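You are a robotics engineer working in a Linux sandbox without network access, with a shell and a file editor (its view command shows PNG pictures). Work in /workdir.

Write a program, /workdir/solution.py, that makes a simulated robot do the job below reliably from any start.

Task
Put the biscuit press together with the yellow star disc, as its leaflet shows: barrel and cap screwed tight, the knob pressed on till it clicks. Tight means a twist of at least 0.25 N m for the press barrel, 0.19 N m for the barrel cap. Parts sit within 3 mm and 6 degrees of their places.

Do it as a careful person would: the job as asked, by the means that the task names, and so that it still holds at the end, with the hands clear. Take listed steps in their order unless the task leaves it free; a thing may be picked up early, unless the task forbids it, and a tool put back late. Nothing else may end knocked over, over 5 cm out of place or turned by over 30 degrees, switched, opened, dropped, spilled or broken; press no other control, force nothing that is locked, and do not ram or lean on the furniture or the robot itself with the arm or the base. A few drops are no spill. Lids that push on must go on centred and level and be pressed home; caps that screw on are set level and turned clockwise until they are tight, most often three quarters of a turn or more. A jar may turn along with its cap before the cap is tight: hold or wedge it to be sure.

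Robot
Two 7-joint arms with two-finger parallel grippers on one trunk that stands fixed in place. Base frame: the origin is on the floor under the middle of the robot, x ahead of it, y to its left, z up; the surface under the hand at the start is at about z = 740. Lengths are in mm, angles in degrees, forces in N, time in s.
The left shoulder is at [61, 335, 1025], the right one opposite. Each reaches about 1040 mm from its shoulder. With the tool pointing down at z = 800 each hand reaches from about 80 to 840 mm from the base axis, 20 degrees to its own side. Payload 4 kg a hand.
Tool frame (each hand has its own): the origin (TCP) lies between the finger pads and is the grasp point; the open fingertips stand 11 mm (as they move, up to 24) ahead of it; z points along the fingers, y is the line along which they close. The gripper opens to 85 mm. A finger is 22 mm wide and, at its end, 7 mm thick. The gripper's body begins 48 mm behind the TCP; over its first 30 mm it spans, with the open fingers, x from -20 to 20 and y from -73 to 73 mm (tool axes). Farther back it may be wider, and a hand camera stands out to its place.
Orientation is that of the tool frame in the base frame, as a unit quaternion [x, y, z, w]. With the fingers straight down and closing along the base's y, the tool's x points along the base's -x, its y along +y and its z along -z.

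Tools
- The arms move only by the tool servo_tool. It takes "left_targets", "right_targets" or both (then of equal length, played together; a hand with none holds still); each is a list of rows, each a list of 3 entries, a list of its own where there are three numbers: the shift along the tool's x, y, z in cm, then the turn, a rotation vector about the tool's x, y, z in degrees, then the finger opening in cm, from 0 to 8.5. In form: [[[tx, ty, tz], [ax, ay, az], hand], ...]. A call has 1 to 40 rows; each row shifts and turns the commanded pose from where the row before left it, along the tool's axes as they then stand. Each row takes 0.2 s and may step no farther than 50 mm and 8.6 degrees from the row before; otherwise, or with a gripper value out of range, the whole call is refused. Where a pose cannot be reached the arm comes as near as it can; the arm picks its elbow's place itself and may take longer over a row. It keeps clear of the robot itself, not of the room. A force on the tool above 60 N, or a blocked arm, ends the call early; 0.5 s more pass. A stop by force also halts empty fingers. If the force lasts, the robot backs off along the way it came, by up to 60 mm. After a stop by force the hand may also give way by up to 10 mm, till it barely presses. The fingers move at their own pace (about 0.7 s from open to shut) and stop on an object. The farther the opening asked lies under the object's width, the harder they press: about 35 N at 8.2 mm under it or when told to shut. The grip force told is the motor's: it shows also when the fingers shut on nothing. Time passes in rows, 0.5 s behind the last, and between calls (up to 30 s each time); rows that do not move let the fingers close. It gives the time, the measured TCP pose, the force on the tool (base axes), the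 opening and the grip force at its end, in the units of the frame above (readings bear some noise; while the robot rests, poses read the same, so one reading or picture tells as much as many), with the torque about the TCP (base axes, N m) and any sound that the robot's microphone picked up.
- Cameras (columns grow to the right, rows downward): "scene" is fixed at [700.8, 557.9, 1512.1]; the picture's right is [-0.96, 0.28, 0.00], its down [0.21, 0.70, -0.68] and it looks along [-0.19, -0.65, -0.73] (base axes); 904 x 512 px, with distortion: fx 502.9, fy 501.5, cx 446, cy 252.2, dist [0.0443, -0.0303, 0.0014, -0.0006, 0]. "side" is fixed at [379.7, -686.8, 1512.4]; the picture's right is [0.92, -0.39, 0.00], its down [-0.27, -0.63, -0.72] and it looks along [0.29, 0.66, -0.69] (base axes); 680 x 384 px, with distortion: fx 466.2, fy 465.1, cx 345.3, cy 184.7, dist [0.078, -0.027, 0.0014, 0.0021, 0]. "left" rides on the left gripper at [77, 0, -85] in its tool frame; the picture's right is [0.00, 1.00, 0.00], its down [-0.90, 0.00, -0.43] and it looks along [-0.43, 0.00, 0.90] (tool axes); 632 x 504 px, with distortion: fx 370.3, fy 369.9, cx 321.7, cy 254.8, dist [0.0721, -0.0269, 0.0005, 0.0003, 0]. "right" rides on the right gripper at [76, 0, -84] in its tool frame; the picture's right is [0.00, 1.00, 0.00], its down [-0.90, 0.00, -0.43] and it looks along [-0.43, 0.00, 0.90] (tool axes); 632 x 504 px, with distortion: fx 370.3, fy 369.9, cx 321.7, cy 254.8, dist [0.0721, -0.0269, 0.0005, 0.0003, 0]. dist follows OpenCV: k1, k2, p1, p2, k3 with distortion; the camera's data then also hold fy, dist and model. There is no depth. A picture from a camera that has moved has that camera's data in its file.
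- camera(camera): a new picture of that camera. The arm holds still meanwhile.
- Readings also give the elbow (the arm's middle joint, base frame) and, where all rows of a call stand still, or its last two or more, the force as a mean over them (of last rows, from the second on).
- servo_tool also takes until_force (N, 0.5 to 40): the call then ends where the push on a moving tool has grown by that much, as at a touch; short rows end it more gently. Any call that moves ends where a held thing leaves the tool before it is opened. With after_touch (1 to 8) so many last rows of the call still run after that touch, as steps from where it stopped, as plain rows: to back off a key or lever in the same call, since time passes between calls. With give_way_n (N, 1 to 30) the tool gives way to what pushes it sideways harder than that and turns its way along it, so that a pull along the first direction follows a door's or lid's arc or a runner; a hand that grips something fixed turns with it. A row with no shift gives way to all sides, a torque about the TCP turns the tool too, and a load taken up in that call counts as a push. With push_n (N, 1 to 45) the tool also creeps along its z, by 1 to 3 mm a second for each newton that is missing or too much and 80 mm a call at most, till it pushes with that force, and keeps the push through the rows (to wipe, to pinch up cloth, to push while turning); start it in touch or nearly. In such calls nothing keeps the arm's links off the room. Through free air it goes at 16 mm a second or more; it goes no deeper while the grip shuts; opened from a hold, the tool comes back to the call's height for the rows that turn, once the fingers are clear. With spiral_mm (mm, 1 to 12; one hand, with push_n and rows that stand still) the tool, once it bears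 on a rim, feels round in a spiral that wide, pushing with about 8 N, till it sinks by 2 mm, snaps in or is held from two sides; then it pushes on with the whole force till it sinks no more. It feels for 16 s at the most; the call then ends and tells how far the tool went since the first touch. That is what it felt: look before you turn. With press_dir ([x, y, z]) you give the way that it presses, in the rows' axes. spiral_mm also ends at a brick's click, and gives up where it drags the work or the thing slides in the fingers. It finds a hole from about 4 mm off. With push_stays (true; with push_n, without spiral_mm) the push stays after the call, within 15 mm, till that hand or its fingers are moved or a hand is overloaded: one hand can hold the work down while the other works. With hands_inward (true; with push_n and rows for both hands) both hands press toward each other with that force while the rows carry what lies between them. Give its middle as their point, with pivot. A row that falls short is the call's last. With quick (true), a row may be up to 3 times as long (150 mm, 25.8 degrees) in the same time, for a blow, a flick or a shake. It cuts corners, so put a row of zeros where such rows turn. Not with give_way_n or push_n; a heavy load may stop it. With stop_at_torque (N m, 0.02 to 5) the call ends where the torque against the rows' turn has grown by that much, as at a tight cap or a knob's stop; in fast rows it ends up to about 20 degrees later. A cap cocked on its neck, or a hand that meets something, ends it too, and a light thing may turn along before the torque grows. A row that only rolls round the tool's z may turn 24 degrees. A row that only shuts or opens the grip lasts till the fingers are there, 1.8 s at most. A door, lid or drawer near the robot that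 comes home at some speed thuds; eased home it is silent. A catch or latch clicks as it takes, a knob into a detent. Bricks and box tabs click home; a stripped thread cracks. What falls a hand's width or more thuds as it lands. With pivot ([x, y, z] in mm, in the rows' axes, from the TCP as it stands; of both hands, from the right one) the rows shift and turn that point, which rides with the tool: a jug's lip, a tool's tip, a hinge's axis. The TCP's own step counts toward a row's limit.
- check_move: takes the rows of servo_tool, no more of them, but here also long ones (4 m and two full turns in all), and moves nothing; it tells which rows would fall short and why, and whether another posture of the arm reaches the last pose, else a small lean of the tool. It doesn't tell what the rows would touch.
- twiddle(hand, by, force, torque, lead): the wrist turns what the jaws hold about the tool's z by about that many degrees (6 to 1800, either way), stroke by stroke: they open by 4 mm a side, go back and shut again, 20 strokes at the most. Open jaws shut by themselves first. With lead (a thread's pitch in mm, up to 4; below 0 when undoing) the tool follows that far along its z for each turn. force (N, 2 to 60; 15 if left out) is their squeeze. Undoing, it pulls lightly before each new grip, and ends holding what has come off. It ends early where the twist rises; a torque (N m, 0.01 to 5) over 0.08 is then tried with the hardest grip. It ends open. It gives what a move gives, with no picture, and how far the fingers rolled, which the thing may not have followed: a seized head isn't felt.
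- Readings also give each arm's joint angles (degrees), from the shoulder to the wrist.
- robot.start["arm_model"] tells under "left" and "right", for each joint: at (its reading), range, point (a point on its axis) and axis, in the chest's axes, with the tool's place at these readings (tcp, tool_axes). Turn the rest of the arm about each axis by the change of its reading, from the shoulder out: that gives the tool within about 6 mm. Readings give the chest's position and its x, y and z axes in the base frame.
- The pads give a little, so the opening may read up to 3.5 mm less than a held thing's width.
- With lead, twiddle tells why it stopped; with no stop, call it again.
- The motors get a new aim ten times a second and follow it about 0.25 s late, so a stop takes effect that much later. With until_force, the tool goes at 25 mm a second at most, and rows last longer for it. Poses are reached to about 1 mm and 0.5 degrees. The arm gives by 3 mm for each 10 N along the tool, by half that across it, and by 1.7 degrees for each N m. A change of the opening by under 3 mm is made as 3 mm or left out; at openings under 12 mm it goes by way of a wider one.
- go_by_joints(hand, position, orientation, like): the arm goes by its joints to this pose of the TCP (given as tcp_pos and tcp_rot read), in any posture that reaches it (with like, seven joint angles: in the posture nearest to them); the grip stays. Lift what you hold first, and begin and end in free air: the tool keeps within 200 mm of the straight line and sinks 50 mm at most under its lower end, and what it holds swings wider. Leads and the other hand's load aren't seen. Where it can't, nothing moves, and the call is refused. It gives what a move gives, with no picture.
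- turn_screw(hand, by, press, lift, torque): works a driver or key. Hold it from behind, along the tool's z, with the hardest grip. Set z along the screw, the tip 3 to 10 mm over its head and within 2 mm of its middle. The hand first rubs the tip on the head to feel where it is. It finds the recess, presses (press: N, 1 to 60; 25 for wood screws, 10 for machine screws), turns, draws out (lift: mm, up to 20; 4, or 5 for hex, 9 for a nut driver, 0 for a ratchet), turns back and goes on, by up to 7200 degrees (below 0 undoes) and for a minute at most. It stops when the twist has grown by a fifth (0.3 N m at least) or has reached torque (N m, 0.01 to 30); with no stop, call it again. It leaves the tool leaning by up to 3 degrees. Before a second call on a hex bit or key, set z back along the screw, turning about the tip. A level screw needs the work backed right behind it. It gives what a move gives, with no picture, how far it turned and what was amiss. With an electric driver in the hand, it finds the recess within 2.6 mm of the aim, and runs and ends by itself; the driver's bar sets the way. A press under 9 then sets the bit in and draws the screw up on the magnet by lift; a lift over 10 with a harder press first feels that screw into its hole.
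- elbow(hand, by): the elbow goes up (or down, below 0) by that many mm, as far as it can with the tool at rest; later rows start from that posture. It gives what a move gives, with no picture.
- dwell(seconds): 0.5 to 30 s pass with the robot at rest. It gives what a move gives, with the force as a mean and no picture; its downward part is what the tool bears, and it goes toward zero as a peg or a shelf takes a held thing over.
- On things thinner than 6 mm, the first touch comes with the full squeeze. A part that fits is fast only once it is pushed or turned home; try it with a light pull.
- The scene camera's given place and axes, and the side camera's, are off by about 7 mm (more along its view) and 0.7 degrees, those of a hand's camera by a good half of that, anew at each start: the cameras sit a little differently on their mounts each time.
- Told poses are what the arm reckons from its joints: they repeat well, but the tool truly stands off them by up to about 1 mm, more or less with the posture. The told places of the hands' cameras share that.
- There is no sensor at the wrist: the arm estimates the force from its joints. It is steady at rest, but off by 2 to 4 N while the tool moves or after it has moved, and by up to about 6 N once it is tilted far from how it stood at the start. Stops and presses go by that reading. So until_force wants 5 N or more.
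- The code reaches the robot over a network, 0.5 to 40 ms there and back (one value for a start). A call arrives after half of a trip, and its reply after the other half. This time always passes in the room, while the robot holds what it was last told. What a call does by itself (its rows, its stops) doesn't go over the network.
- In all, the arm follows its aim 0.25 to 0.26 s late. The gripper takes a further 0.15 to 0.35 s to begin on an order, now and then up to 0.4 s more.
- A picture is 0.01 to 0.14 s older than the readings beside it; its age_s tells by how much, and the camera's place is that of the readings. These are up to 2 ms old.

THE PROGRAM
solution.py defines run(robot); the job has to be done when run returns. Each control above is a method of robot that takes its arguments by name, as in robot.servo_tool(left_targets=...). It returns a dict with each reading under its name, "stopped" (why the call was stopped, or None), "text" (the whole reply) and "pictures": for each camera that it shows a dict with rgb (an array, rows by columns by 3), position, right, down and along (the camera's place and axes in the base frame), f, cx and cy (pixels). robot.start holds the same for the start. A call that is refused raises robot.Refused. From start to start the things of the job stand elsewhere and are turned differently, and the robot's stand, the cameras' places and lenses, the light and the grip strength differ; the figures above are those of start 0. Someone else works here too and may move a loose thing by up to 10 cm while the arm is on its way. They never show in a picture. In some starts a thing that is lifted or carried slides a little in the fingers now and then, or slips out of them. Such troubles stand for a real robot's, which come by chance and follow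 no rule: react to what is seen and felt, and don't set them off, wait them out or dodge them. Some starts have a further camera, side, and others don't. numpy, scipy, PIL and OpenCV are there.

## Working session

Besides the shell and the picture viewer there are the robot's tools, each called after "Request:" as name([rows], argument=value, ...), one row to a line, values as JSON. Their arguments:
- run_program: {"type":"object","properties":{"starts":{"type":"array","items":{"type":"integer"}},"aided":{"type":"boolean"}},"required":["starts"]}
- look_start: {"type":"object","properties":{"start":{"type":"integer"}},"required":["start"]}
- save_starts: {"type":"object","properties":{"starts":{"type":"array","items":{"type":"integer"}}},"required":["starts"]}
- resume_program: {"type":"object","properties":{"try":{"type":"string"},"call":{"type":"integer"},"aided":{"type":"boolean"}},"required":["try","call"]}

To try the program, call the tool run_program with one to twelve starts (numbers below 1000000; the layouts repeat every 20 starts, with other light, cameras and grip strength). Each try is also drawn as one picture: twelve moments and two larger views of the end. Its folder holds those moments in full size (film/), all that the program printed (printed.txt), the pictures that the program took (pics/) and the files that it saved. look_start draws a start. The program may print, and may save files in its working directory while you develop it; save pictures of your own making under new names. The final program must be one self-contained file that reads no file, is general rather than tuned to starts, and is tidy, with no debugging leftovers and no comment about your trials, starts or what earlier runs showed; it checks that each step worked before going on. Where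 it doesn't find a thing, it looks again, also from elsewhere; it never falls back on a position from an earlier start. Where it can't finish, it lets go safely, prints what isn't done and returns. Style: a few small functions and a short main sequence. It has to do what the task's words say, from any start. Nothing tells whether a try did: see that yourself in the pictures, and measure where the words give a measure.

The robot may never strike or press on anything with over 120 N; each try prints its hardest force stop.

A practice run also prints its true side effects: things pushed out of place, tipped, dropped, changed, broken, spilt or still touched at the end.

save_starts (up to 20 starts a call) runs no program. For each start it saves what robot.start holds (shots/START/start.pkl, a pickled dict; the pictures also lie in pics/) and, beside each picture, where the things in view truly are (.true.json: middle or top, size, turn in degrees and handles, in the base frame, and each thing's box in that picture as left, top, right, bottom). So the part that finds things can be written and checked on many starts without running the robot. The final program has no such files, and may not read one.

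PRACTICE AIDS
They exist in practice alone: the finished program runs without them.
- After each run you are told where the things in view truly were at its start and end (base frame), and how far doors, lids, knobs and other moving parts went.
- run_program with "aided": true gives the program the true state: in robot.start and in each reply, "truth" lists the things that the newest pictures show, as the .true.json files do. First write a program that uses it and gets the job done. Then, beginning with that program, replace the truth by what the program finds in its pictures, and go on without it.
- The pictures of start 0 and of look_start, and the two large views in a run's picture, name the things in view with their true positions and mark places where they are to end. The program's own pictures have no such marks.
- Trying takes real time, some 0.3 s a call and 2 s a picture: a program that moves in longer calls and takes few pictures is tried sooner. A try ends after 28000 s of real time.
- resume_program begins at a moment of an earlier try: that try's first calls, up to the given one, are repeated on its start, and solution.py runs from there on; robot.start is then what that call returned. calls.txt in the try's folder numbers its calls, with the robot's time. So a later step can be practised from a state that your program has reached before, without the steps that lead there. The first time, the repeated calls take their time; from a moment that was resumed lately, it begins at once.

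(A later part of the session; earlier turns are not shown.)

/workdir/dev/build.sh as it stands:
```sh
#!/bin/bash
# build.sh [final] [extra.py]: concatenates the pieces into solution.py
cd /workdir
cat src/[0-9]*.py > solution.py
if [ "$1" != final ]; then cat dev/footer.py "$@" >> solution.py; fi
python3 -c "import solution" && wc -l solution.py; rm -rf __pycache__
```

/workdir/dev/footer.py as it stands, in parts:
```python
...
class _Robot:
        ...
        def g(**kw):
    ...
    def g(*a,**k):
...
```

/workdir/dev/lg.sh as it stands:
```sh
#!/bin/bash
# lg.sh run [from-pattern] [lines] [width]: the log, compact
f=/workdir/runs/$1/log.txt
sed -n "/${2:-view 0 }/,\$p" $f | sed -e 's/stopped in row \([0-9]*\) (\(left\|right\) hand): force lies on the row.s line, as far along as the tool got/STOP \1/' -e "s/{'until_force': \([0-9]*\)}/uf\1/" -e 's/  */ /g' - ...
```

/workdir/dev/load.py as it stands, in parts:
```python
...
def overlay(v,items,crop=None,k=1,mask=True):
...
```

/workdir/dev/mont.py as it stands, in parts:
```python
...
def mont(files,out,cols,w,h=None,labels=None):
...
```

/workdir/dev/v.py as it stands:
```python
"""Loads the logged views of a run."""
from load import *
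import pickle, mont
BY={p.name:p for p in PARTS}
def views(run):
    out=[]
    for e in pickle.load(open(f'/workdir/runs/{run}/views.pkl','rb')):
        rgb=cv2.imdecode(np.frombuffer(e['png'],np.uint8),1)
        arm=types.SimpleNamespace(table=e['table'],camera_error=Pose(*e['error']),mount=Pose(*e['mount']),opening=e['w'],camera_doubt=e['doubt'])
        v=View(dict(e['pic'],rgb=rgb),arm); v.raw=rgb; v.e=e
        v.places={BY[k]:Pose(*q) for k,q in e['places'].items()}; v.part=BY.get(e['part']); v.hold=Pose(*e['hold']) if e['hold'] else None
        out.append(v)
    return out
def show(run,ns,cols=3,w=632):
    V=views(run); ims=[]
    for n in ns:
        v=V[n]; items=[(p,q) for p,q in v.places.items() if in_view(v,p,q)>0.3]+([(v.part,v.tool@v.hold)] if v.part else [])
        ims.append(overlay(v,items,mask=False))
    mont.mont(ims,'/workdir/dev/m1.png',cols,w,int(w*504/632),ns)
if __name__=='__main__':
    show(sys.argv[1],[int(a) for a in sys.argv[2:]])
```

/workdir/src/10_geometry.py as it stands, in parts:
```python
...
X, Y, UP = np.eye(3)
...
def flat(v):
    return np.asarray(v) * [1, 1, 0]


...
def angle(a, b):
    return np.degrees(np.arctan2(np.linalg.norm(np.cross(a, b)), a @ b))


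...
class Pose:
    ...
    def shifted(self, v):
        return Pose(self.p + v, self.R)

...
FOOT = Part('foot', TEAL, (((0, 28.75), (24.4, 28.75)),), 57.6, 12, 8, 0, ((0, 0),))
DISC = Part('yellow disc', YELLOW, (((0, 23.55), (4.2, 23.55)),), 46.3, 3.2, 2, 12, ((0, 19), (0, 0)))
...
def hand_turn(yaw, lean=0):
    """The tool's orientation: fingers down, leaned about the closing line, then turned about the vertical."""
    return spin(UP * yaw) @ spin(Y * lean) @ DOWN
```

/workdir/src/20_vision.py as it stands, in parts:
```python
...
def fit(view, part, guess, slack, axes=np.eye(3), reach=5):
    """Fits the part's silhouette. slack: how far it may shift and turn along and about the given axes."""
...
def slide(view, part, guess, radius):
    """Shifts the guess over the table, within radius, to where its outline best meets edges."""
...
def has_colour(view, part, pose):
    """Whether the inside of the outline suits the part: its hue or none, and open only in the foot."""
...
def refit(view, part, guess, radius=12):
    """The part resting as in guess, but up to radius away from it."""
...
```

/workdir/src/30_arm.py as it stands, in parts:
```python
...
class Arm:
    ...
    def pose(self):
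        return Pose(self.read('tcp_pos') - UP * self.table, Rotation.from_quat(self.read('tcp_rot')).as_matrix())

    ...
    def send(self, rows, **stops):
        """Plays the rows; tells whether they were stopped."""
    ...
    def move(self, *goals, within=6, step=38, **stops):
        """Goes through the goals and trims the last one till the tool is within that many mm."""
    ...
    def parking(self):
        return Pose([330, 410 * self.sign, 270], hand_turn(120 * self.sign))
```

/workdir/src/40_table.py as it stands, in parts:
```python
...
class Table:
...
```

Request:
run_program(starts=[105,102,104,116], aided=true)

```text
start 105: the program ran to its end; ended at 611 s after 325 calls; force stops 0; side effects: none; picture: runs/017_start105/film.png
truly, at the start (base frame, mm): biscuit press foot middle [638.0, -73.0, 752.0], turned -77.0 degrees; yellow star disc middle [694.0, -295.0, 761.0], turned 78.0 degrees; press plunger middle [778.0, 93.0, 813.0], turned -135.0 degrees; press barrel middle [494.0, -139.0, 763.0], turned -30.0 degrees; barrel cap middle [479.0, -22.0, 750.0], turned -105.0 degrees; plunger knob middle [733.0, -197.0, 754.0], turned -58.0 degrees; pressing block middle [580.0, 335.0, 752.0], turned 90.0 degrees; pressing block middle [670.0, 335.0, 752.0], turned 90.0 degrees; strainer plate middle [590.0, 440.0, 748.0], turned 90.0 degrees; thrust collar middle [755.0, 335.0, 744.0], turned 90.0 degrees; pressing plate middle [710.0, 440.0, 753.0], turned 90.0 degrees; pink flower disc middle [618.0, -279.0, 761.0], turned 78.0 degrees; carton leaflet middle [936.0, 130.0, 873.0], turned 90.0 degrees
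truly, at the end (base frame, mm): biscuit press foot middle [382.0, 101.0, 752.0], turned -55.0 degrees; yellow star disc middle [382.0, 100.0, 754.0], turned -175.0 degrees; press plunger middle [382.0, 101.0, 830.0], turned 119.0 degrees; press barrel middle [382.0, 101.0, 814.0], turned -132.0 degrees; barrel cap middle [382.0, 101.0, 872.0], turned -101.0 degrees; plunger knob middle [382.0, 101.0, 909.0], turned -139.0 degrees; pressing block middle [580.0, 335.0, 752.0], turned 90.0 degrees; strainer plate middle [590.0, 440.0, 748.0], turned 90.0 degrees; pink flower disc middle [618.0, -279.0, 761.0], turned 78.0 degrees; pressing block middle [670.0, 335.0, 752.0], turned 90.0 degrees
truly, parts that move: brown carton back top flap turns from 90 (shut) to 0 (open) degrees: 0 at the start, 0 to 0 on the way, 0 at the end
Trying again: the barrel is not seen where it was.
The press is put together.
t=611 calls=325 views=51 cpu=41

start 102: the program ran to its end; ended at 328 s after 185 calls; force stops 0; side effects: none; picture: runs/017_start102/film.png
truly, at the start (base frame, mm): biscuit press foot middle [650.0, 178.0, 752.0], turned -165.0 degrees; yellow star disc middle [588.0, -277.0, 761.0], turned 92.0 degrees; press plunger middle [780.0, -49.0, 813.0], turned -141.0 degrees; press barrel middle [630.0, -71.0, 763.0], turned 177.0 degrees; barrel cap middle [656.0, -180.0, 750.0], turned -167.0 degrees; plunger knob middle [736.0, -206.0, 754.0], turned -171.0 degrees; pressing block middle [580.0, 335.0, 752.0], turned 90.0 degrees; pressing block middle [670.0, 335.0, 752.0], turned 90.0 degrees; strainer plate middle [590.0, 440.0, 748.0], turned 90.0 degrees; pink flower disc middle [510.0, -280.0, 761.0], turned 92.0 degrees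; disc rest middle [588.0, -277.0, 749.0], turned -178.0 degrees; thrust collar middle [755.0, 335.0, 744.0], turned 90.0 degrees; pressing plate middle [710.0, 440.0, 753.0], turned 90.0 degrees; green clover disc middle [666.0, -274.0, 761.0], turned 92.0 degrees
truly, at the end (base frame, mm): biscuit press foot middle [441.0, -1.0, 752.0], turned -178.0 degrees; yellow star disc middle [442.0, -1.0, 754.0], turned 174.0 degrees; press plunger middle [780.0, -49.0, 813.0], turned -141.0 degrees; press barrel middle [441.0, -2.0, 814.0], turned -40.0 degrees; barrel cap middle [656.0, -180.0, 750.0], turned -167.0 degrees; plunger knob middle [736.0, -206.0, 754.0], turned -171.0 degrees; pink flower disc middle [510.0, -280.0, 761.0], turned 92.0 degrees; disc rest middle [588.0, -277.0, 749.0], turned -178.0 degrees; pressing block middle [580.0, 335.0, 752.0], turned 90.0 degrees; strainer plate middle [590.0, 440.0, 748.0], turned 90.0 degrees; green clover disc middle [666.0, -274.0, 761.0], turned 92.0 degrees; pressing block middle [670.0, 335.0, 752.0], turned 90.0 degrees
Trying again: the barrel slipped out of the fingers.
Trying again: the right arm fell short.
Trying again: the right arm fell short.
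Not finished: the right arm fell short.
Traceback (most recent call last):
  File "solution.py", line 1203, in run
    try: _run(_Robot(robot))
         ~~~~^^^^^^^^^^^^^^^
  File "solution.py", line 1115, in run
    table.park(arm)
    ~~~~~~~~~~^^^^^
  File "solution.py", line 700, in park
    arm.move(*self.route(arm, arm.parking()), within=25)
    ~~~~~~~~^^^^^^^^^^^^^^^^^^^^^^^^^^^^^^^^^^^^^^^^^^^^
  File "solution.py", line 559, in move
    raise Trouble(f'the {self.side} arm fell short')
<run_path>.Trouble: the right arm fell short

t=328 calls=185 views=33 cpu=30

start 104: the program ran to its end; ended at 205 s after 137 calls; force stops 0; side effects: none; picture: runs/017_start104/film.png
truly, at the start (base frame, mm): biscuit press foot middle [548.0, 57.0, 752.0], turned -12.0 degrees; yellow star disc middle [724.0, -247.0, 761.0], turned 89.0 degrees; press plunger middle [583.0, -164.0, 813.0], turned -11.0 degrees; press barrel middle [794.0, -111.0, 763.0], turned 96.0 degrees; barrel cap middle [697.0, -60.0, 750.0], turned -38.0 degrees; plunger knob middle [771.0, 234.0, 754.0], turned 5.0 degrees; pink flower disc middle [646.0, -246.0, 761.0], turned 89.0 degrees; disc rest middle [724.0, -247.0, 749.0], turned 179.0 degrees; pressing block middle [580.0, 385.0, 752.0], turned 90.0 degrees; green clover disc middle [802.0, -248.0, 761.0], turned 89.0 degrees
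truly, at the end (base frame, mm): biscuit press foot middle [461.0, -2.0, 752.0], turned -29.0 degrees; yellow star disc middle [463.0, -2.0, 760.0], turned 2.0 degrees; press plunger middle [583.0, -164.0, 813.0], turned -11.0 degrees; press barrel middle [794.0, -111.0, 763.0], turned 96.0 degrees; barrel cap middle [697.0, -60.0, 750.0], turned -38.0 degrees; plunger knob middle [771.0, 234.0, 754.0], turned 5.0 degrees; pressing block middle [580.0, 385.0, 752.0], turned 90.0 degrees; strainer plate middle [590.0, 490.0, 748.0], turned 90.0 degrees; pressing block middle [670.0, 385.0, 752.0], turned 90.0 degrees; pink flower disc middle [646.0, -246.0, 761.0], turned 89.0 degrees
Trying again: the foot slipped out of the fingers.
Trying again: the yellow disc stands 7 mm off its place.
Trying again: the yellow disc stands 7 mm off its place.
Not finished: the yellow disc stands 7 mm off its place.
t=205 calls=137 views=28 cpu=20

start 116: the program ran to its end; ended at 149 s after 88 calls; force stops 0; side effects: none; picture: runs/017_start116/film.png
truly, at the start (base frame, mm): biscuit press foot middle [736.0, 152.0, 752.0], turned -119.0 degrees; yellow star disc middle [619.0, -260.0, 761.0], turned 87.0 degrees; press plunger middle [629.0, -71.0, 813.0], turned 162.0 degrees; press barrel middle [741.0, -82.0, 763.0], turned -8.0 degrees; barrel cap middle [612.0, 106.0, 750.0], turned 41.0 degrees; plunger knob middle [814.0, -162.0, 754.0], turned -20.0 degrees; pink flower disc middle [541.0, -255.0, 761.0], turned 87.0 degrees; pressing block middle [630.0, 385.0, 752.0], turned 90.0 degrees; disc rest middle [619.0, -260.0, 749.0], turned 177.0 degrees; pressing block middle [720.0, 385.0, 752.0], turned 90.0 degrees; green clover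 disc middle [697.0, -265.0, 761.0], turned 87.0 degrees; strainer plate middle [640.0, 490.0, 748.0], turned 90.0 degrees
truly, at the end (base frame, mm): biscuit press foot middle [460.0, 1.0, 752.0], turned -29.0 degrees; yellow star disc middle [619.0, -260.0, 761.0], turned 87.0 degrees; press plunger middle [629.0, -71.0, 813.0], turned 162.0 degrees; press barrel middle [741.0, -82.0, 763.0], turned -8.0 degrees; barrel cap middle [612.0, 106.0, 750.0], turned 41.0 degrees; plunger knob middle [814.0, -162.0, 754.0], turned -20.0 degrees; pink flower disc middle [541.0, -255.0, 761.0], turned 87.0 degrees; pressing block middle [630.0, 385.0, 752.0], turned 90.0 degrees; strainer plate middle [640.0, 490.0, 748.0], turned 90.0 degrees; disc rest middle [619.0, -260.0, 749.0], turned 177.0 degrees
Trying again: the foot is not seen where it was.
Trying again: the foot is not seen where it was.
Not finished: the foot is not seen where it was.
t=149 calls=88 views=23 cpu=18
```

```bash
cd /workdir; dev/lg.sh 017_start102 '> insert barrel' 400 250 | grep -n -E "TROUBLE|>|=|check|REFUSED" | head -50; dev/lg.sh 017_start102 'TROUBLE' 3 250;  grep -n -B8 -A22 -m1 "TROUBLE" runs/017_start102/log.txt | cut -c1-260
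```

```text
1: 139.4 c88 > insert barrel
2: 139.4 c88 > pick barrel
5: 142.8 c91 = see barrel [574.7 -68.8 23.4] score 1.00 share 1.00 err [ 2.1 -1.1 0.4] true [630.0, -71.0, 763.0] tilt 90 yaw 177.0
9: 145.9 c94 = see barrel [574. -68.2 23.4] score 1.00 share 1.00 err [ 1.4 -0.4 0.4] true [630.0, -71.0, 763.0] tilt 90 yaw 177.0
13: 149.4 c97 > set_down right
15: 154.8 c99 TROUBLE in set_down the barrel slipped out of the fingers
16: 154.8 c99 > withdraw 
17: 154.8 c99 = lose LOST barrel [ 383. -154.6 153.1]
21: 158.1 c102 > survey 
26: 164.7 c108 = survey cap [ 655.5 -179.9 0. ] ax [0. 0. 1.]; knob [ 735. -205.5 0. ] ax [0. 0. 1.]; plunger [783.9 -44.6 0. ] ax [0. 0. 1.]; foot [441.5 -1.4 0. ] ax [0. 0. 1.]; barrel [ 331.3 -308.7 23.4] ax [0.3 0.9 0. ] clutter 353
27: 164.7 c108 > insert barrel
28: 164.7 c108 > pick barrel
31: 169.7 c111 = see barrel [ 330.8 -310.2 23.4] score 0.95 share 1.00 err [ 0.2 -0.7 -0.6] true [349.0, -255.0, 764.0] tilt 90 yaw 162.0
35: 172.7 c114 = see barrel [ 330.5 -310. 23.4] score 0.74 share 1.00 err [-0. -0.5 -0.6] true [349.0, -255.0, 764.0] tilt 90 yaw 162.0
39: 176.0 c117 > set_down right
42: 181.3 c120 > measure_hold 
43: 181.3 c120 = measure_hold barrel moved [-1.1 -0. -0.6] (underside [-0.4 -0.2 0.4]) turned [0.1 0.7 0.1] scores 0.90 err [ 0.4 -0.5 0.1] true [581.0, 100.0, 824.0] tilt 179 yaw -104.0
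49: 189.7 c125 > pick barrel
52: 192.7 c128 = see barrel [581.1 98.9 0. ] score 0.90 share 1.00 err [ 1.1 -1.1 0.5] true [580.0, 100.0, 797.0] tilt 180 yaw -104.0
56: 195.6 c131 = see barrel [581.2 99.3 0. ] score 0.93 share 1.00 err [ 1.2 -0.7 0.5] true [580.0, 100.0, 797.0] tilt 180 yaw -104.0
62: 201.1 c137 > measure_hold 
63: 201.1 c137 = measure_hold barrel moved [-0.9 -0.2 0.1] (underside [-0.1 -1.1 0.1]) turned [ 0.5 0.4 -0. ] scores 0.96 err [ 0.4 0.2 -0.5] true [499.0, -39.0, 849.0] tilt 180 yaw -99.0
64: 201.1 c137 = see foot [441.6 -1.2 0. ] score 1.00 share 1.00 err [ 0.6 -0.2 0.2] true [441.0, -1.0, 752.0] tilt 0 yaw -178.0
75: 212.6 c147 > fasten barrel
76: 212.6 c147 > screw barrel
80: 220.1 c151 = see foot [441.8 -1.2 0. ] score 0.97 share 1.00 err [-0.2 -0.2 0.2] true [442.0, -1.0, 752.0] tilt 0 yaw -178.0
83: 223.4 c153 = see foot [441. -2.5 0. ] score 0.92 share 1.00 err [-1. -1.5 0.2] true [442.0, -1.0, 752.0] tilt 0 yaw -178.0
94: 305.4 c163 TROUBLE in screw the right arm fell short
95: 305.4 c163 > withdraw 
102: 312.1 c169 > fasten barrel
103: 312.1 c169 > screw barrel
105: 313.1 c170 TROUBLE in screw the right arm fell short
106: 313.1 c170 > withdraw 
113: 318.8 c176 > fasten barrel
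114: 318.8 c176 > screw barrel
116: 319.6 c177 TROUBLE in screw the right arm fell short
117: 319.6 c177 > withdraw 
134: arm.move(*self.route(arm, arm.parking()), within=25)
138:<run_path>.Trouble: the right arm fell short
 154.8 c99 TROUBLE in set_down the barrel slipped out of the fingers
 154.8 c99 > withdraw 
 154.8 c99 = lose LOST barrel [ 383. -154.6 153.1]
122- 145.9 c93      . R servo 7 {'until_force': 10} [578.3 -69.3  30. ] yaw 176 lean 54.9 w 72.5 F [-0.5, -3.7, 1.4] J [ 58  57  17 118 -49 -40  -6] 
123- 145.9 c94      view 22 right
124- 145.9 c94      = see barrel [574.  -68.2  23.4] score 1.00 share 1.00 err [ 1.4 -0.4  0.4] true [630.0, -71.0, 763.0] tilt 90 yaw 177.0
125- 147.5 c95      . R servo 1  [578.4 -69.2  30.5] yaw 177 lean 54.8 w 47.1 F [-0.5, -3.5, 2.2] J [ 58  57  17 118 -49 -40  -6] 
126- 148.2 c96      . R servo 1  [578.3 -69.2  30.5] yaw 176 lean 54.9 w 47.1 F [-0.4, -3.3, 2.3] J [ 58  57  17 118 -49 -40  -6] 
127- 149.4 c97      . R servo 3  [578.4 -69.   55.5] yaw 177 lean 54.8 w 47.1 F [0.4, -3.1, -2.2] J [ 59  53  19 119 -51 -38  -3] 
128- 149.4 c97    > set_down right
129- 154.8 c99      . R servo 24  [ 383.  -154.6  152.9] yaw -120 lean 35.3 w 37.3 F [0.9, -0.5, 1.8] J [ 65  49  48  88 -12  85  44] stopped in row 23 (right hand): the held thing left the tool; the commanded pose is now the measured one
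130: 154.8 c99      TROUBLE in set_down the barrel slipped out of the fingers
131- 154.8 c99  > withdraw 
132- 154.8 c99    = lose LOST barrel [ 383.  -154.6  153.1]
133- 155.9 c100    . R servo 1  [ 383.1 -154.7  153. ] yaw -120 lean 35.3 w 51.3 F [1.5, -0.2, 1.7] J [ 65  49  48  88 -12  85  44] 
134- 156.6 c101    . R servo 1  [ 383.1 -154.6  153. ] yaw -120 lean 35.3 w 51.3 F [1.5, -0.1, 1.6] J [ 65  48  48  88 -12  85  44] 
135- 158.1 c102    . R servo 5  [ 401.2 -122.1  206. ] yaw -120 lean 35.1 w 51.3 F [-0.6, -0.6, -1.0] J [ 64  48  47  76 -10  97  42] 
136- 158.1 c102  > survey 
137- 160.6 c104    . R servo 9  [ 399.  -126.5  300.1] yaw -120 lean 0.1 w 85.1 F [-0.3, 0.1, -1.1] J [ 71  16  53  94 -14  76  44] 
138- 160.6 c105    view 23 right
139- 164.7 c107    . R servo 8  [ 635.6 -208.8  299.6] yaw -100 lean 0.4 w 85.1 F [-0.4, -0.9, 1.2] J [ 28  44  43  49 -28  95  83] 
140- 164.7 c108    view 24 right
141- 164.7 c108  = survey cap [ 655.5 -179.9    0. ] ax [0. 0. 1.]; knob [ 735.  -205.5    0. ] ax [0. 0. 1.]; plunger [783.9 -44.6   0. ] ax [0. 0. 1.]; foot [441.5  -1.4   0. ] ax [0. 0. 1.]; barrel [ 331.3 -308.7   23.4] ax [0.3 0.9 0. ] clutter 353
142- 164.7 c108  > insert barrel
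143- 164.7 c108    > pick barrel
144- 169.7 c110      . R servo 11  [ 365.7 -206.    88.2] yaw -108 lean 30.0 w 73.1 F [0.0, -1.0, 0.5] J [ 69  48  50 107 -15  61  58] 
145- 169.7 c111      view 25 right
146- 169.7 c111      = see barrel [ 330.8 -310.2   23.4] score 0.95 share 1.00 err [ 0.2 -0.7 -0.6] true [349.0, -255.0, 764.0] tilt 90 yaw 162.0
147- 170.7 c112      . R servo 2  [ 365.4 -207.9   61. ] yaw -109 lean 29.8 w 73.1 F [0.1, -0.5, 1.1] J [ 68  50  48 108 -17  58  58] 
148- 172.7 c113      . R servo 7 {'until_force': 10} [ 364.9 -207.9   33.3] yaw -109 lean 30.1 w 73.1 F [-0.3, -1.0, 1.7] J [ 67  54  47 108 -19  55  59] 
149- 172.7 c114      view 26 right
150- 172.7 c114      = see barrel [ 330.5 -310.    23.4] score 0.74 share 1.00 err [-0.  -0.5 -0.6] true [349.0, -255.0, 764.0] tilt 90 yaw 162.0
151- 174.2 c115      . R servo 1  [ 365.1 -207.9   33.5] yaw -109 lean 30.1 w 46.7 F [-0.2, -1.0, 2.0] J [ 67  54  47 108 -19  55  59] 
152- 174.9 c116      . R servo 1  [ 365.1 -207.9   33.5] yaw -109 lean 30.1 w 46.7 F [-0.3, -0.9, 2.1] J [ 67  54  47 108 -19  55  59] 
```

View /workdir/runs/017_start105/film.png

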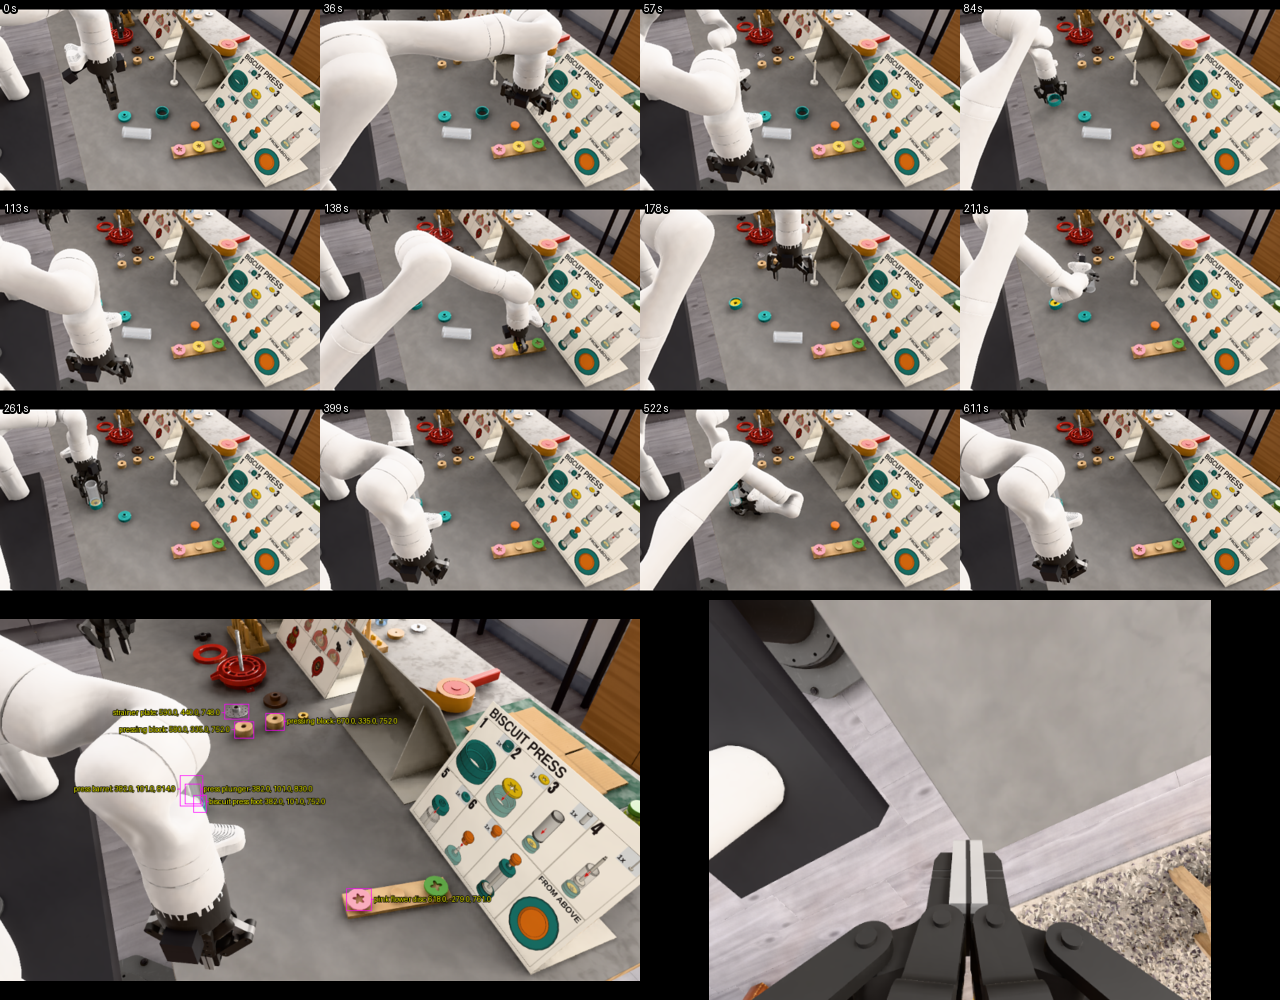

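```bash
cd /workdir; dev/lg.sh 017_start102 '> screw barrel' 27 420; echo; dev/lg.sh 017_start104 'TROUBLE' 1; grep -B6 -A12 -m1 "TROUBLE" runs/017_start104/log.txt | cut -c1-200| sed 's/  */ /g'; dev/lg.sh 017_start104 '> insert yellow' 42 200
```

```text
 212.6 c147 > screw barrel
 215.8 c148 . R 13 [ 330. -410.2 269.3] yaw -120 lean 0.3 w 60.7 F [0.0, -1.6, 0.8] J [ 70 -12 76 116 13 68 61] 
 220.1 c150 . R 13 [441.7 -1.1 209.8] yaw -45 lean 0.3 w 75.9 F [-1.2, -1.0, 0.8] J [ 55 32 24 84 -13 68 105] 
 220.1 c151 view 31 right
 220.1 c151 = see foot [441.8 -1.2 0. ] score 0.97 share 1.00 err [-0.2 -0.2 0.2] true [442.0, -1.0, 752.0] tilt 0 yaw -178.0
 223.4 c152 . L 13 [442.3 71.4 49.2] yaw 90 lean 66.0 w 76.4 F [-4.4, -0.4, 2.0] J [-26 68 -32 116 -70 38 170] 
 223.4 c153 view 32 left
 223.4 c153 = see foot [441. -2.5 0. ] score 0.92 share 1.00 err [-1. -1.5 0.2] true [442.0, -1.0, 752.0] tilt 0 yaw -178.0
 226.9 c154 . L 10 uf12 [440.5 10.8 22.4] yaw 90 lean 65.9 w 76.4 F [-4.0, -0.5, 1.5] J [-25 78 -42 114 -75 24 174] 
 227.8 c155 . L 2 uf12 [440.9 12.1 23.3] yaw 90 lean 66.2 w 76.4 F [-4.2, -1.1, 0.9] J [-26 79 -44 114 -73 23 174] 
 229.4 c156 . L 1 [441.3 12.3 23. ] yaw 90 lean 65.8 w 58.0 F [-3.6, -1.4, 0.6] J [-26 79 -45 114 -74 21 176] 
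 230.1 c157 . L 1 [441.3 12.3 23. ] yaw 90 lean 65.8 w 58.0 F [-3.5, -1.4, 0.7] J [-26 79 -45 114 -74 21 176] 
 231.0 c158 . R 2 [441.6 -1.3 174.8] yaw -45 lean 0.1 w 75.9 F [-1.6, -2.0, 1.2] J [ 55 34 23 87 -14 62 107] 
 233.4 c159 . R 8 uf10 [441.6 -1.3 135.1] yaw -45 lean 0.4 w 75.9 F [1.1, 0.4, 0.1] J [ 54 37 21 90 -16 56 108] 
 234.3 c160 . R 2 uf10 [442.2 -0.1 135.2] yaw -45 lean 0.1 w 75.9 F [0.4, -0.9, 0.4] J [ 54 37 22 90 -15 56 107] 
 235.2 c161 . R 2 uf10 [442. -1.9 135. ] yaw -45 lean 0.1 w 75.9 F [-0.1, -1.6, 0.8] J [ 54 37 22 90 -15 56 108] 
 303.4 c162 . R twidd 0 {'by': 1080, 'force': 20, 'torque': 0.33, 'lead': 2.5} [439.9 -2.4 134.9] yaw 15 lean 0.3 w 69.7 F [2.4, -2.3, -0.4] J [ 71 43 51 91 -37 63 -175] fingers rolled: 1020.0 | strokes: 6
 305.4 c163 . R 9 [439.4 -5. 134.4] yaw -13 lean 0.7 w 69.7 F [-0.4, 0.4, 2.1] J [ 77 87 118 93 -86 117 -175] right hand out of reach, approached as far as the arm can: row 5 (row 5: joint 6, 7 at its end (1 is at the shoulder); short by 1.0 mm and 7.0 degrees)
 305.4 c163 TROUBLE in screw the right arm fell short
 305.4 c163 > withdraw 
 306.8 c164 . R 1 [439.4 -5. 134.4] yaw -13 lean 0.7 w 84.4 F [-0.5, 0.3, 1.9] J [ 77 87 118 93 -86 117 -175] 
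 307.5 c165 . R 1 [439.4 -5. 134.4] yaw -13 lean 0.7 w 84.4 F [-0.4, 0.2, 2.1] J [ 77 87 118 93 -86 117 -175] 
 308.8 c166 . R 5 [438.5 -7.8 190.5] yaw -12 lean 0.9 w 84.4 F [0.4, -1.4, -0.5] J [ 77 79 118 89 -79 117 -176] right hand out of reach, approached as far as the arm can: row 4 (row 4: joint 6, 7 at its end (1 is at the shoulder); short by 9.0 mm and 0.0 degrees)
 309.9 c167 . L 1 [441.3 12.3 23. ] yaw 90 lean 65.8 w 72.5 F [-3.1, -1.0, 0.9] J [-26 79 -45 114 -74 21 176] 
 310.6 c168 . L 1 [441.3 12.3 23. ] yaw 90 lean 65.8 w 72.5 F [-3.2, -1.0, 1.0] J [-26 79 -45 114 -74 21 176] 
 312.1 c169 . L 5 [440.9 71.4 49.9] yaw 90 lean 65.9 w 72.5 F [-3.3, -1.5, 1.6] J [-36 76 -46 116 -54 24 157] 
 312.1 c169 > fasten barrel

 54.2 c27 TROUBLE in pick the foot slipped out of the fingers
 50.5 c23 . R servo 2 {'until_force': 10} [546.3 58.4 23.5] yaw -110 lean 0.1 w 84.2 F [1.0, 0.3, -0.7] J [ 29 61 -21 64 21 59 19] 
 50.5 c24 view 5 right
 50.5 c24 = see foot [548.4 59.3 -0. ] score 0.49 share 1.00 err [0.4 2.3 0.2] true [548.0, 57.0, 752.0] tilt 0 yaw -12.0
 52.2 c25 . R servo 1 [546.5 58.5 23.9] yaw -110 lean 0.5 w 57.2 F [1.1, -0.2, -0.2] J [ 29 61 -21 63 21 60 19] 
 53.0 c26 . R servo 1 [546.5 58.5 23.9] yaw -110 lean 0.5 w 57.2 F [1.3, -0.1, 0.0] J [ 29 61 -21 63 21 60 19] 
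 54.2 c27 . R servo 3 [545.9 58.3 48.5] yaw -110 lean 0.2 w 48.2 F [1.3, 0.2, -2.0] J [ 29 59 -22 63 21 62 19] stopped in row 3 (right hand): the held thing left the tool; the commanded 
 54.2 c27 TROUBLE in pick the foot slipped out of the fingers
 54.2 c27 > withdraw 
 54.2 c27 = lose LOST foot [545.9 58.3 48.8]
 55.3 c28 . R servo 1 [545.9 58.3 48.4] yaw -110 lean 0.2 w 62.3 F [1.3, 0.1, -2.1] J [ 29 59 -22 63 21 62 19] 
 56.0 c29 . R servo 1 [545.9 58.3 48.5] yaw -110 lean 0.2 w 62.3 F [1.3, 0.1, -2.1] J [ 29 59 -22 63 21 62 19] 
 57.6 c30 . R servo 5 [545.7 58.1 113.5] yaw -110 lean 0.2 w 62.3 F [0.3, -0.6, -0.9] J [ 29 54 -22 60 19 69 20] 
 57.6 c30 > survey 
 62.1 c31 . R servo 20 [ 330.9 -409.7 269.4] yaw -120 lean 0.0 w 62.3 F [0.6, 0.7, -2.2] J [-26 0 -9 114 0 66 77] 
 65.4 c33 . L servo 13 [562.2 31.2 296.9] yaw 120 lean 0.3 w 85.3 F [-0.2, 2.1, 1.0] J [27 41 -9 50 6 90 26] 
 65.4 c34 view 6 left
 68.8 c35 . L servo 13 [329.6 409.9 268.2] yaw 120 lean 0.3 w 85.3 F [-1.2, 0.1, -2.2] J [-14 -1 4 115 0 66 77] 
 71.5 c37 . R servo 11 [ 653.8 -219.7 298.4] yaw -140 lean 0.1 w 85.3 F [0.9, -0.9, -1.2] J [ 6 44 -13 42 9 94 26] 
 71.5 c38 view 7 right
 129.1 c80 > insert yellow disc
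 129.1 c80 > pick yellow disc
 136.7 c82 . R 33 [ 725.9 -244.1 94.9] yaw -20 lean 0.3 w 62.3 F [1.9, 0.0, -0.8] J [ 0 63 -23 43 21 77 144] 
 136.7 c83 view 22 right
 136.7 c83 = see yellow disc [ 723.4 -248.1 19. ] score 0.85 share 1.00 err [-0.6 -1.1 0.1] true [724.0, -247.0, 761.0] tilt 0 yaw 89.0
 137.7 c84 . R 2 [ 722.7 -247.9 69.3] yaw -20 lean 0.3 w 62.3 F [-0.1, -0.7, -0.1] J [ 0 64 -23 47 22 72 143] 
 139.6 c85 . R 7 uf10 [ 723.9 -248.8 42. ] yaw -20 lean 0.4 w 62.3 F [0.5, 0.4, -0.8] J [ -1 66 -22 47 22 70 143] 
 140.5 c86 . R 2 uf10 [ 723.1 -248.1 42.3] yaw -20 lean 0.5 w 62.3 F [0.5, -0.3, -0.3] J [ -1 65 -23 49 22 68 143] 
 140.5 c87 view 23 right
 140.5 c87 = see yellow disc [ 723.9 -247.8 19. ] score 0.65 share 1.00 err [-0.1 -0.8 0.1] true [724.0, -247.0, 761.0] tilt 0 yaw 89.0
 142.0 c88 . R 1 [ 723.3 -247.9 41.9] yaw -20 lean 0.5 w 46.8 F [0.9, -0.5, -1.2] J [ -1 65 -23 49 22 68 143] 
 142.7 c89 . R 1 [ 723.3 -247.9 41.9] yaw -20 lean 0.5 w 46.8 F [0.9, -0.5, -1.2] J [ -1 65 -23 49 22 68 143] 
 143.9 c90 . R 3 [ 723.6 -247.2 67.5] yaw -20 lean 0.5 w 46.8 F [1.1, 0.4, -2.1] J [ -1 64 -23 48 22 71 144] 
 149.2 c92 . R 23 [518.8 -38.2 72.2] yaw -105 lean 0.6 w 46.8 F [-0.4, -0.1, -2.1] J [29 46 -6 83 6 52 38] 
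 149.2 c93 view 24 right
 149.2 c93 > measure_hold 
 149.2 c93 = measure_hold yellow disc moved [-0.6 -0.8 0.9] (underside [-0.6 -0.8 0.9]) turned [ 0.6 0.1 -0. ] scores 0.91 err [-0. -1.3 -1.4] true [519.0, -39.0, 792.0] tilt 1 yaw 4.0
 149.2 c93 = see foot [461.5 -3.1 0. ] score 1.00 share 1.00 err [ 0.5 -1.1 0.2] true [461.0, -2.0, 752.0] tilt 0 yaw -29.0
 150.5 c94 . R 3 [461.8 -1.9 60.6] yaw -105 lean 1.2 w 46.8 F [0.7, -1.0, -0.7] J [37 44 -5 90 6 46 30] 
 151.6 c95 . R 3 uf10 [462.5 -2.1 51.5] yaw -105 lean 1.2 w 46.8 F [0.5, -0.7, -0.2] J [37 45 -5 90 7 45 30] 
 153.3 c96 . R 6 uf6 [463.4 -2.3 47. ] yaw -105 lean 0.9 w 46.8 F [-1.2, -0.3, 3.3] J [36 46 -5 90 6 45 30] 
 154.2 c97 . R 2 [463.4 -2.3 47. ] yaw -105 lean 0.9 w 46.8 F [-1.1, -0.3, 3.3] J [36 46 -5 90 6 45 30] 
 155.8 c98 . R 1 [463.3 -2.2 47.1] yaw -105 lean 1.1 w 60.8 F [-0.4, 0.6, -0.5] J [37 46 -5 90 7 45 30] 
 156.5 c99 . R 1 [463.4 -2.2 47.2] yaw -105 lean 1.1 w 60.8 F [-0.4, 0.7, -0.5] J [37 46 -5 90 7 45 30] 
 157.8 c100 . R 4 [462.6 -2.7 85.6] yaw -105 lean 1.0 w 60.8 F [-0.6, -1.3, -1.8] J [36 42 -6 89 6 50 30] 
 157.8 c100 > fasten yellow disc
 157.8 c100 > feel_top yellow disc
 158.7 c102 . R 2 [461.5 -2.8 87.8] yaw -105 lean 0.2 w 60.8 F [-0.4, -0.6, -1.6] J [35 42 -6 89 6 50 31] 
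 158.7 c103 view 25 right
 158.7 c103 = see foot [461.3 -2.9 0. ] score 0.99 share 1.00 err [ 0.3 -0.9 0.2] true [461.0, -2.0, 752.0] tilt 0 yaw -29.0
 160.3 c104 . R 2 [461.1 -3.2 73.8] yaw -105 lean 0.1 w 0.0 F [-0.3, -0.8, -1.8] J [35 43 -6 90 6 48 32] 
 161.0 c105 . R 1 [461.1 -3.2 73.8] yaw -105 lean 0.1 w 0.0 F [-0.3, -0.8, -1.8] J [35 43 -6 90 6 48 32] 
 161.7 c106 . R 1 [461.1 -3.2 73.8] yaw -105 lean 0.1 w 0.0 F [-0.3, -0.8, -1.8] J [35 43 -6 90 6 48 32] 
 166.3 c107 . R 27 uf6 [461.5 -3.7 47.7] yaw -105 lean 0.1 w 0.0 F [1.0, -0.1, -1.0] J [35 45 -6 91 6 44 31] STOP 20
 167.6 c108 . R 10 uf6 [461.5 -3.7 47.7] yaw -105 lean 0.1 w 0.0 F [0.9, 0.1, -0.9] J [35 45 -6 91 6 44 31] STOP 4
 168.9 c109 . R 4 [461.3 -3.2 94.6] yaw -105 lean 0.2 w 0.0 F [0.6, -0.7, -2.6] J [35 41 -7 89 6 50 32] 
 168.9 c109 = feel_top 6.8
 168.9 c109 TROUBLE in fasten the yellow disc stands 7 mm off its place
 168.9 c109 > withdraw 
 170.0 c110 . R 1 [461.3 -3.2 94.6] yaw -105 lean 0.2 w 14.0 F [0.7, -0.8, -2.6] J [35 41 -7 89 6 50 32] 
 170.7 c111 . R 1 [461.3 -3.2 94.6] yaw -105 lean 0.2 w 14.0 F [0.7, -0.7, -2.6] J [35 41 -7 89 6 50 32] 
 172.2 c112 . R 5 [460.9 -3. 159.6] yaw -105 lean 0.2 w 14.0 F [1.0, -0.4, -2.0] J [34 36 -8 84 5 60 32] 
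```

```bash
cd /workdir; dev/lg.sh 017_start116 '> calibrate' 80 200 | grep -v '^ [0-9.]* c[0-9]* \. '
```

```text
 71.2 c35 > calibrate left
 74.1 c37 view 7 left
 74.1 c37 = see foot [460.2 2.1 0. ] score 0.99 share 1.00 err [0.2 1.1 0.2] true [460.0, 1.0, 752.0] tilt 0 yaw -29.0
 75.7 c39 view 8 left
 75.7 c39 = see foot [460. 1. 0.] score 0.98 share 1.00 err [-0. -0. 0.2] true [460.0, 1.0, 752.0] tilt 0 yaw -29.0
 79.2 c41 view 9 left
 79.2 c41 = see foot [460.6 1.1 0. ] score 0.99 share 0.99 err [0.6 0.1 0.2] true [460.0, 1.0, 752.0] tilt 0 yaw -29.0
 82.7 c43 view 10 left
 82.7 c43 = see foot [461.1 1. 0. ] score 1.00 share 1.00 err [1.1 0. 0.2] true [460.0, 1.0, 752.0] tilt 0 yaw -29.0
 84.2 c45 view 11 left
 84.2 c45 = see foot [460.7 -0.1 0. ] score 0.99 share 1.00 err [ 0.7 -1.1 0.2] true [460.0, 1.0, 752.0] tilt 0 yaw -29.0
 84.2 c45 = camera_error_from [ 0.1 0.6 -2.4] [0.16, -0.13, -0.17] foot [460.5 1. 0. ] res 0.48
 84.2 c45 > calibrate right
 91.5 c48 view 12 right
 91.5 c48 = lose LOST foot [460.5 1. 0. ]
 91.5 c48 TROUBLE in see the foot is not seen where it was
 91.5 c48 > withdraw 
 94.7 c51 > survey 
 98.4 c54 view 13 right
 101.3 c57 view 14 right
 107.7 c61 view 15 left
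 107.7 c61 = survey plunger [630.8 -70.2 0. ] ax [0. 0. 1.]; cap [617.3 108.3 0. ] ax [0. 0. 1.]; yellow disc [ 620. -263.2 19. ] ax [0. 0. 1.]; barrel [811. -83.8 23.4] ax [-1. 0.1 0. ]; knob [ 820.7
 107.7 c61 > calibrate right
 115.0 c64 view 16 right
 115.0 c64 = see foot [462. -2.1 -0. ] score 1.00 share 1.00 err [ 2. -3.1 0.2] true [460.0, 1.0, 752.0] tilt 0 yaw -29.0
 116.5 c66 view 17 right
 116.5 c66 = lose LOST foot [465.4 1.1 -0. ]
 116.5 c66 TROUBLE in see the foot is not seen where it was
 116.5 c66 > withdraw 
 119.7 c69 > survey 
 123.7 c72 view 18 right
 126.4 c75 view 19 right
 132.8 c79 view 20 left
 132.8 c79 = survey plunger [631.1 -70. 0. ] ax [0. 0. 1.]; cap [617.2 108.3 0. ] ax [0. 0. 1.]; yellow disc [ 620.1 -263.6 19. ] ax [0. 0. 1.]; barrel [811. -83.8 23.4] ax [-1. 0.1 0. ]; knob [ 820.9
 132.8 c79 > calibrate right
 140.0 c82 view 21 right
 140.0 c82 = see foot [462.3 -2. -0. ] score 1.00 share 1.00 err [ 2.3 -3. 0.2] true [460.0, 1.0, 752.0] tilt 0 yaw -29.0
 141.6 c84 view 22 right
 141.6 c84 = lose LOST foot [465.5 1.1 -0. ]
 141.6 c84 TROUBLE in see the foot is not seen where it was
 141.6 c84 > withdraw 
```

```bash
cd /workdir/dev; export OMP_NUM_THREADS=1 OPENBLAS_NUM_THREADS=1; cat > t10.py <<'E'
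from v import *
V=views('017_start116'); ims=[];lab=[]
for n in (12,16,17):
    v=V[n]; g=v.places[FOOT]
    for r in (22,):
        s=refit(v,FOOT,g,r); st,gs=slide(v,FOOT,g,r); f=fit(v,FOOT,gs,[10,10,7,0,0,0],reach=8.5)
        print(n,g.p,'refit',s.pose.p,'%.2f'%s.score,'slide',gs.p,'fit',f.pose.p,'%.2f'%f.score,has_colour(v,FOOT,f.pose))
        ims.append(overlay(v,[(FOOT,g),(FOOT,f.pose)],40,2)); lab.append(n)
W=views('017_start104'); v=W[5]; s=refit(v,FOOT,v.places[FOOT],22); ims.append(overlay(v,[(FOOT,s.pose)],40,2)); lab.append('104/5 %.2f'%s.score)
v=W[23]; s=refit(v,DISC,v.places[DISC],8); ims.append(overlay(v,[(DISC,s.pose)],40,2)); lab.append('104/23 %.2f'%s.score)
v=W[25]; ims.append(overlay(v,[(FOOT,v.places[FOOT])],40,2)); lab.append('104/25')
mont.mont(ims,'/workdir/dev/m1.png',3,560,520,lab)
E
python3 t10.py; grep -h "camera_error_from" ../runs/017*/log.txt | cut -c1-150
```

```text
12 [460.48   1.01   0.  ] refit [461.06   0.46   0.  ] 0.49 slide [460.48   1.01  -0.  ] fit [462.06  -1.12  -4.04] 0.49 True
16 [461.4   -0.33  -0.  ] refit [462.03  -2.07  -0.  ] 1.00 slide [462.21   1.85  -0.  ] fit [462.95  -0.82  -4.65] 0.54 True
17 [462.03  -2.07  -0.  ] refit [465.43   1.15  -0.  ] 0.99 slide [462.33   2.25  -0.  ] fit [459.51   2.45   7.44] 0.55 True
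  88.0 c48    = camera_error_from [ 1.7 -0.6 -1.5] [0.15, 0.33, 0.28] foot [440.5  -0.1   0. ] res 0.63
 105.2 c59    = camera_error_from [-3.3 -2.4  2. ] [0.12, -0.18, -0.05] foot [441.7  -1.4   0. ] res 0.50
 111.9 c69    = camera_error_from [ 0.1 -2.8 -2.4] [-0.04, 0.01, 0.36] foot [461.5  -0.7   0. ] res 0.99
 129.1 c80    = camera_error_from [1.5 1.4 7.2] [-0.11, 0.32, 0.14] foot [461.2  -2.8   0. ] res 0.55
 109.8 c56    = camera_error_from [-2.2 -6.6 -2.9] [0.64, -0.28, 0.1] foot [382. 101.   0.] res 0.51
 127.5 c67    = camera_error_from [-0.2 -1.3  7.3] [0.01, -0.35, 0.12] foot [380.2 101.8   0. ] res 0.69
  84.2 c45    = camera_error_from [ 0.1  0.6 -2.4] [0.16, -0.13, -0.17] foot [460.5   1.    0. ] res 0.48
```

View /workdir/dev/m1.png

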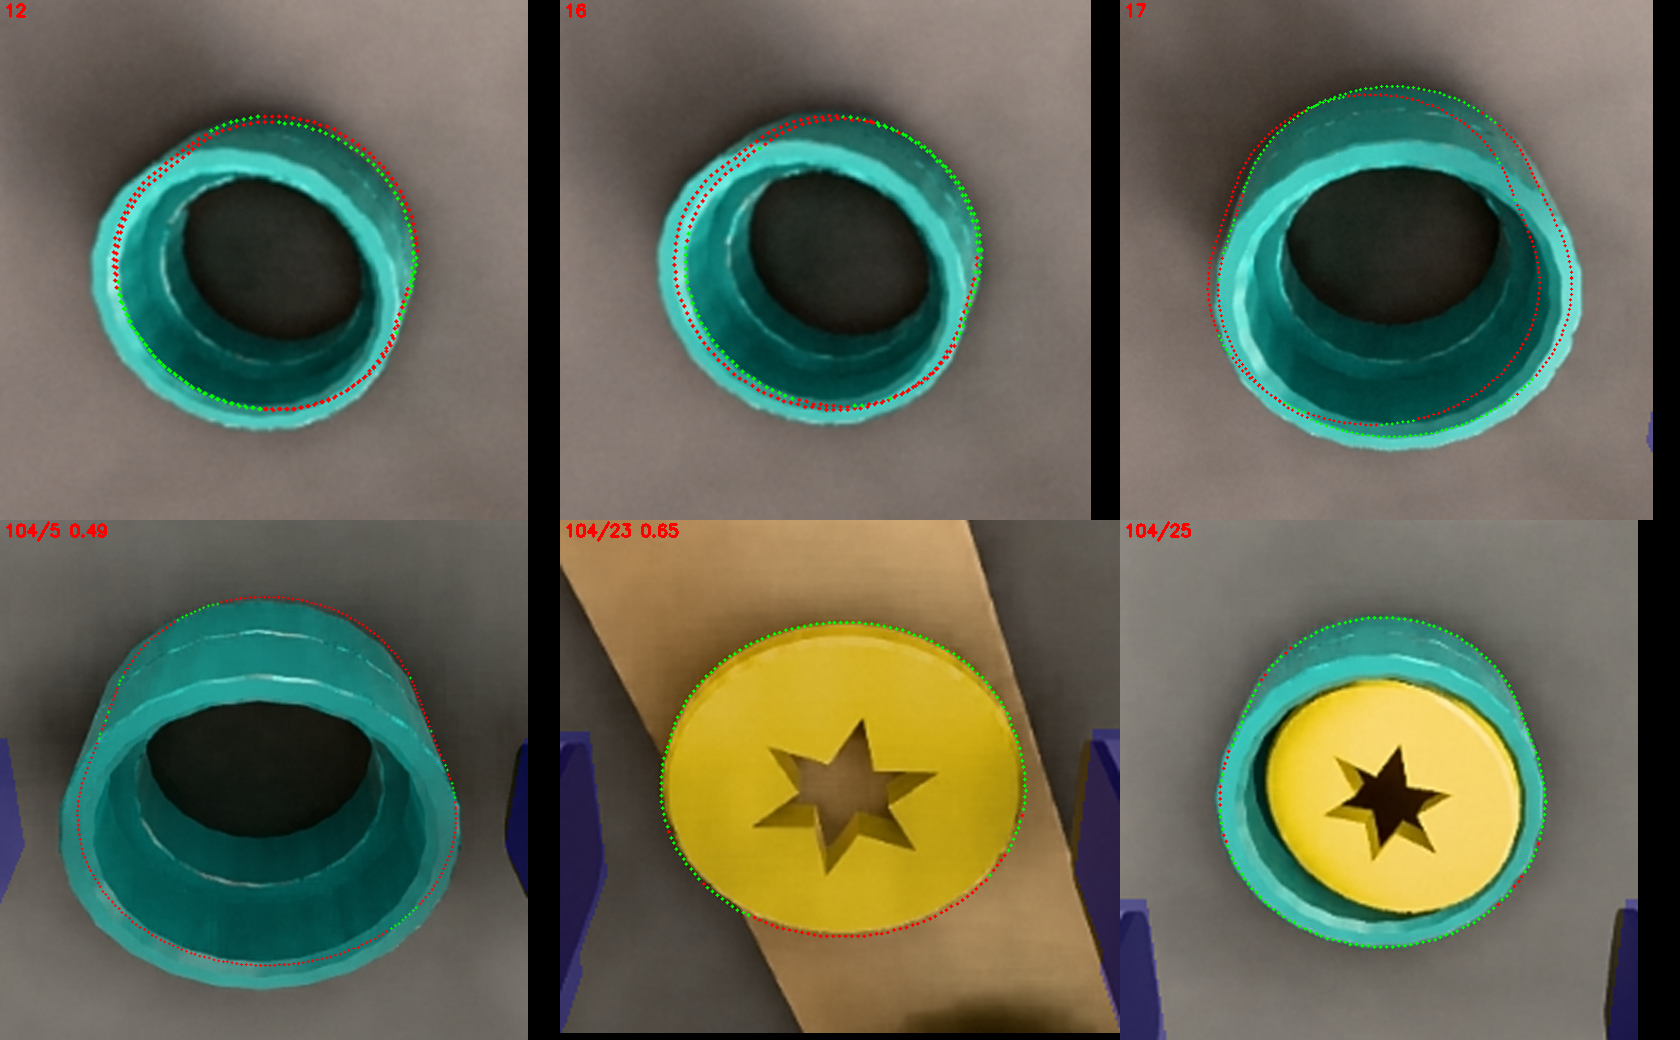

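```bash
cd /workdir; cat > dev/exp.py <<'E'
def _run(robot):
    table=Table(robot); arm=table.arms[1]; rng=np.random.default_rng(0)
    table.arms[0].move(table.arms[0].parking())
    def shift(v,n=1,**k):
        r=[[list(arm.pose.R.T@v/10/n),[0,0,0],8.5]]*n+[[[0,0,0],[0,0,0],8.5]]
        arm.send(r,**k)
    for i in range(8):
        goal=Pose([rng.uniform(400,520),rng.uniform(-60,100),230],hand_turn(rng.uniform(-160,-40)))
        arm.move(goal.shifted(flat(goal.R@[-20,65,0])+UP*13)); arm.move(goal,within=6)
        out=[(arm.pose.p-goal.p).round(1).tolist()]
        if i%2==0:
            for k in range(5):
                shift(goal.p-arm.pose.p); out.append((arm.pose.p-goal.p).round(1).tolist())
        else:
            for k in range(5):
                goal=goal.shifted(-UP*2); shift(goal.p-arm.pose.p); out.append((arm.pose.p-goal.p).round(1).tolist())
        goal=goal.shifted(-UP*5); shift(-UP*5,3,until_force=6); out.append('down'); out.append((arm.pose.p-goal.p).round(1).tolist())
        goal=goal.shifted(-UP*20); shift(-UP*20,12,until_force=6);  out.append((arm.pose.p-goal.p).round(1).tolist())
        print(*out,'%.2f'%angle(arm.pose.axis,-UP))
E
dev/build.sh dev/exp.py
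```

```text
1225 solution.py
```

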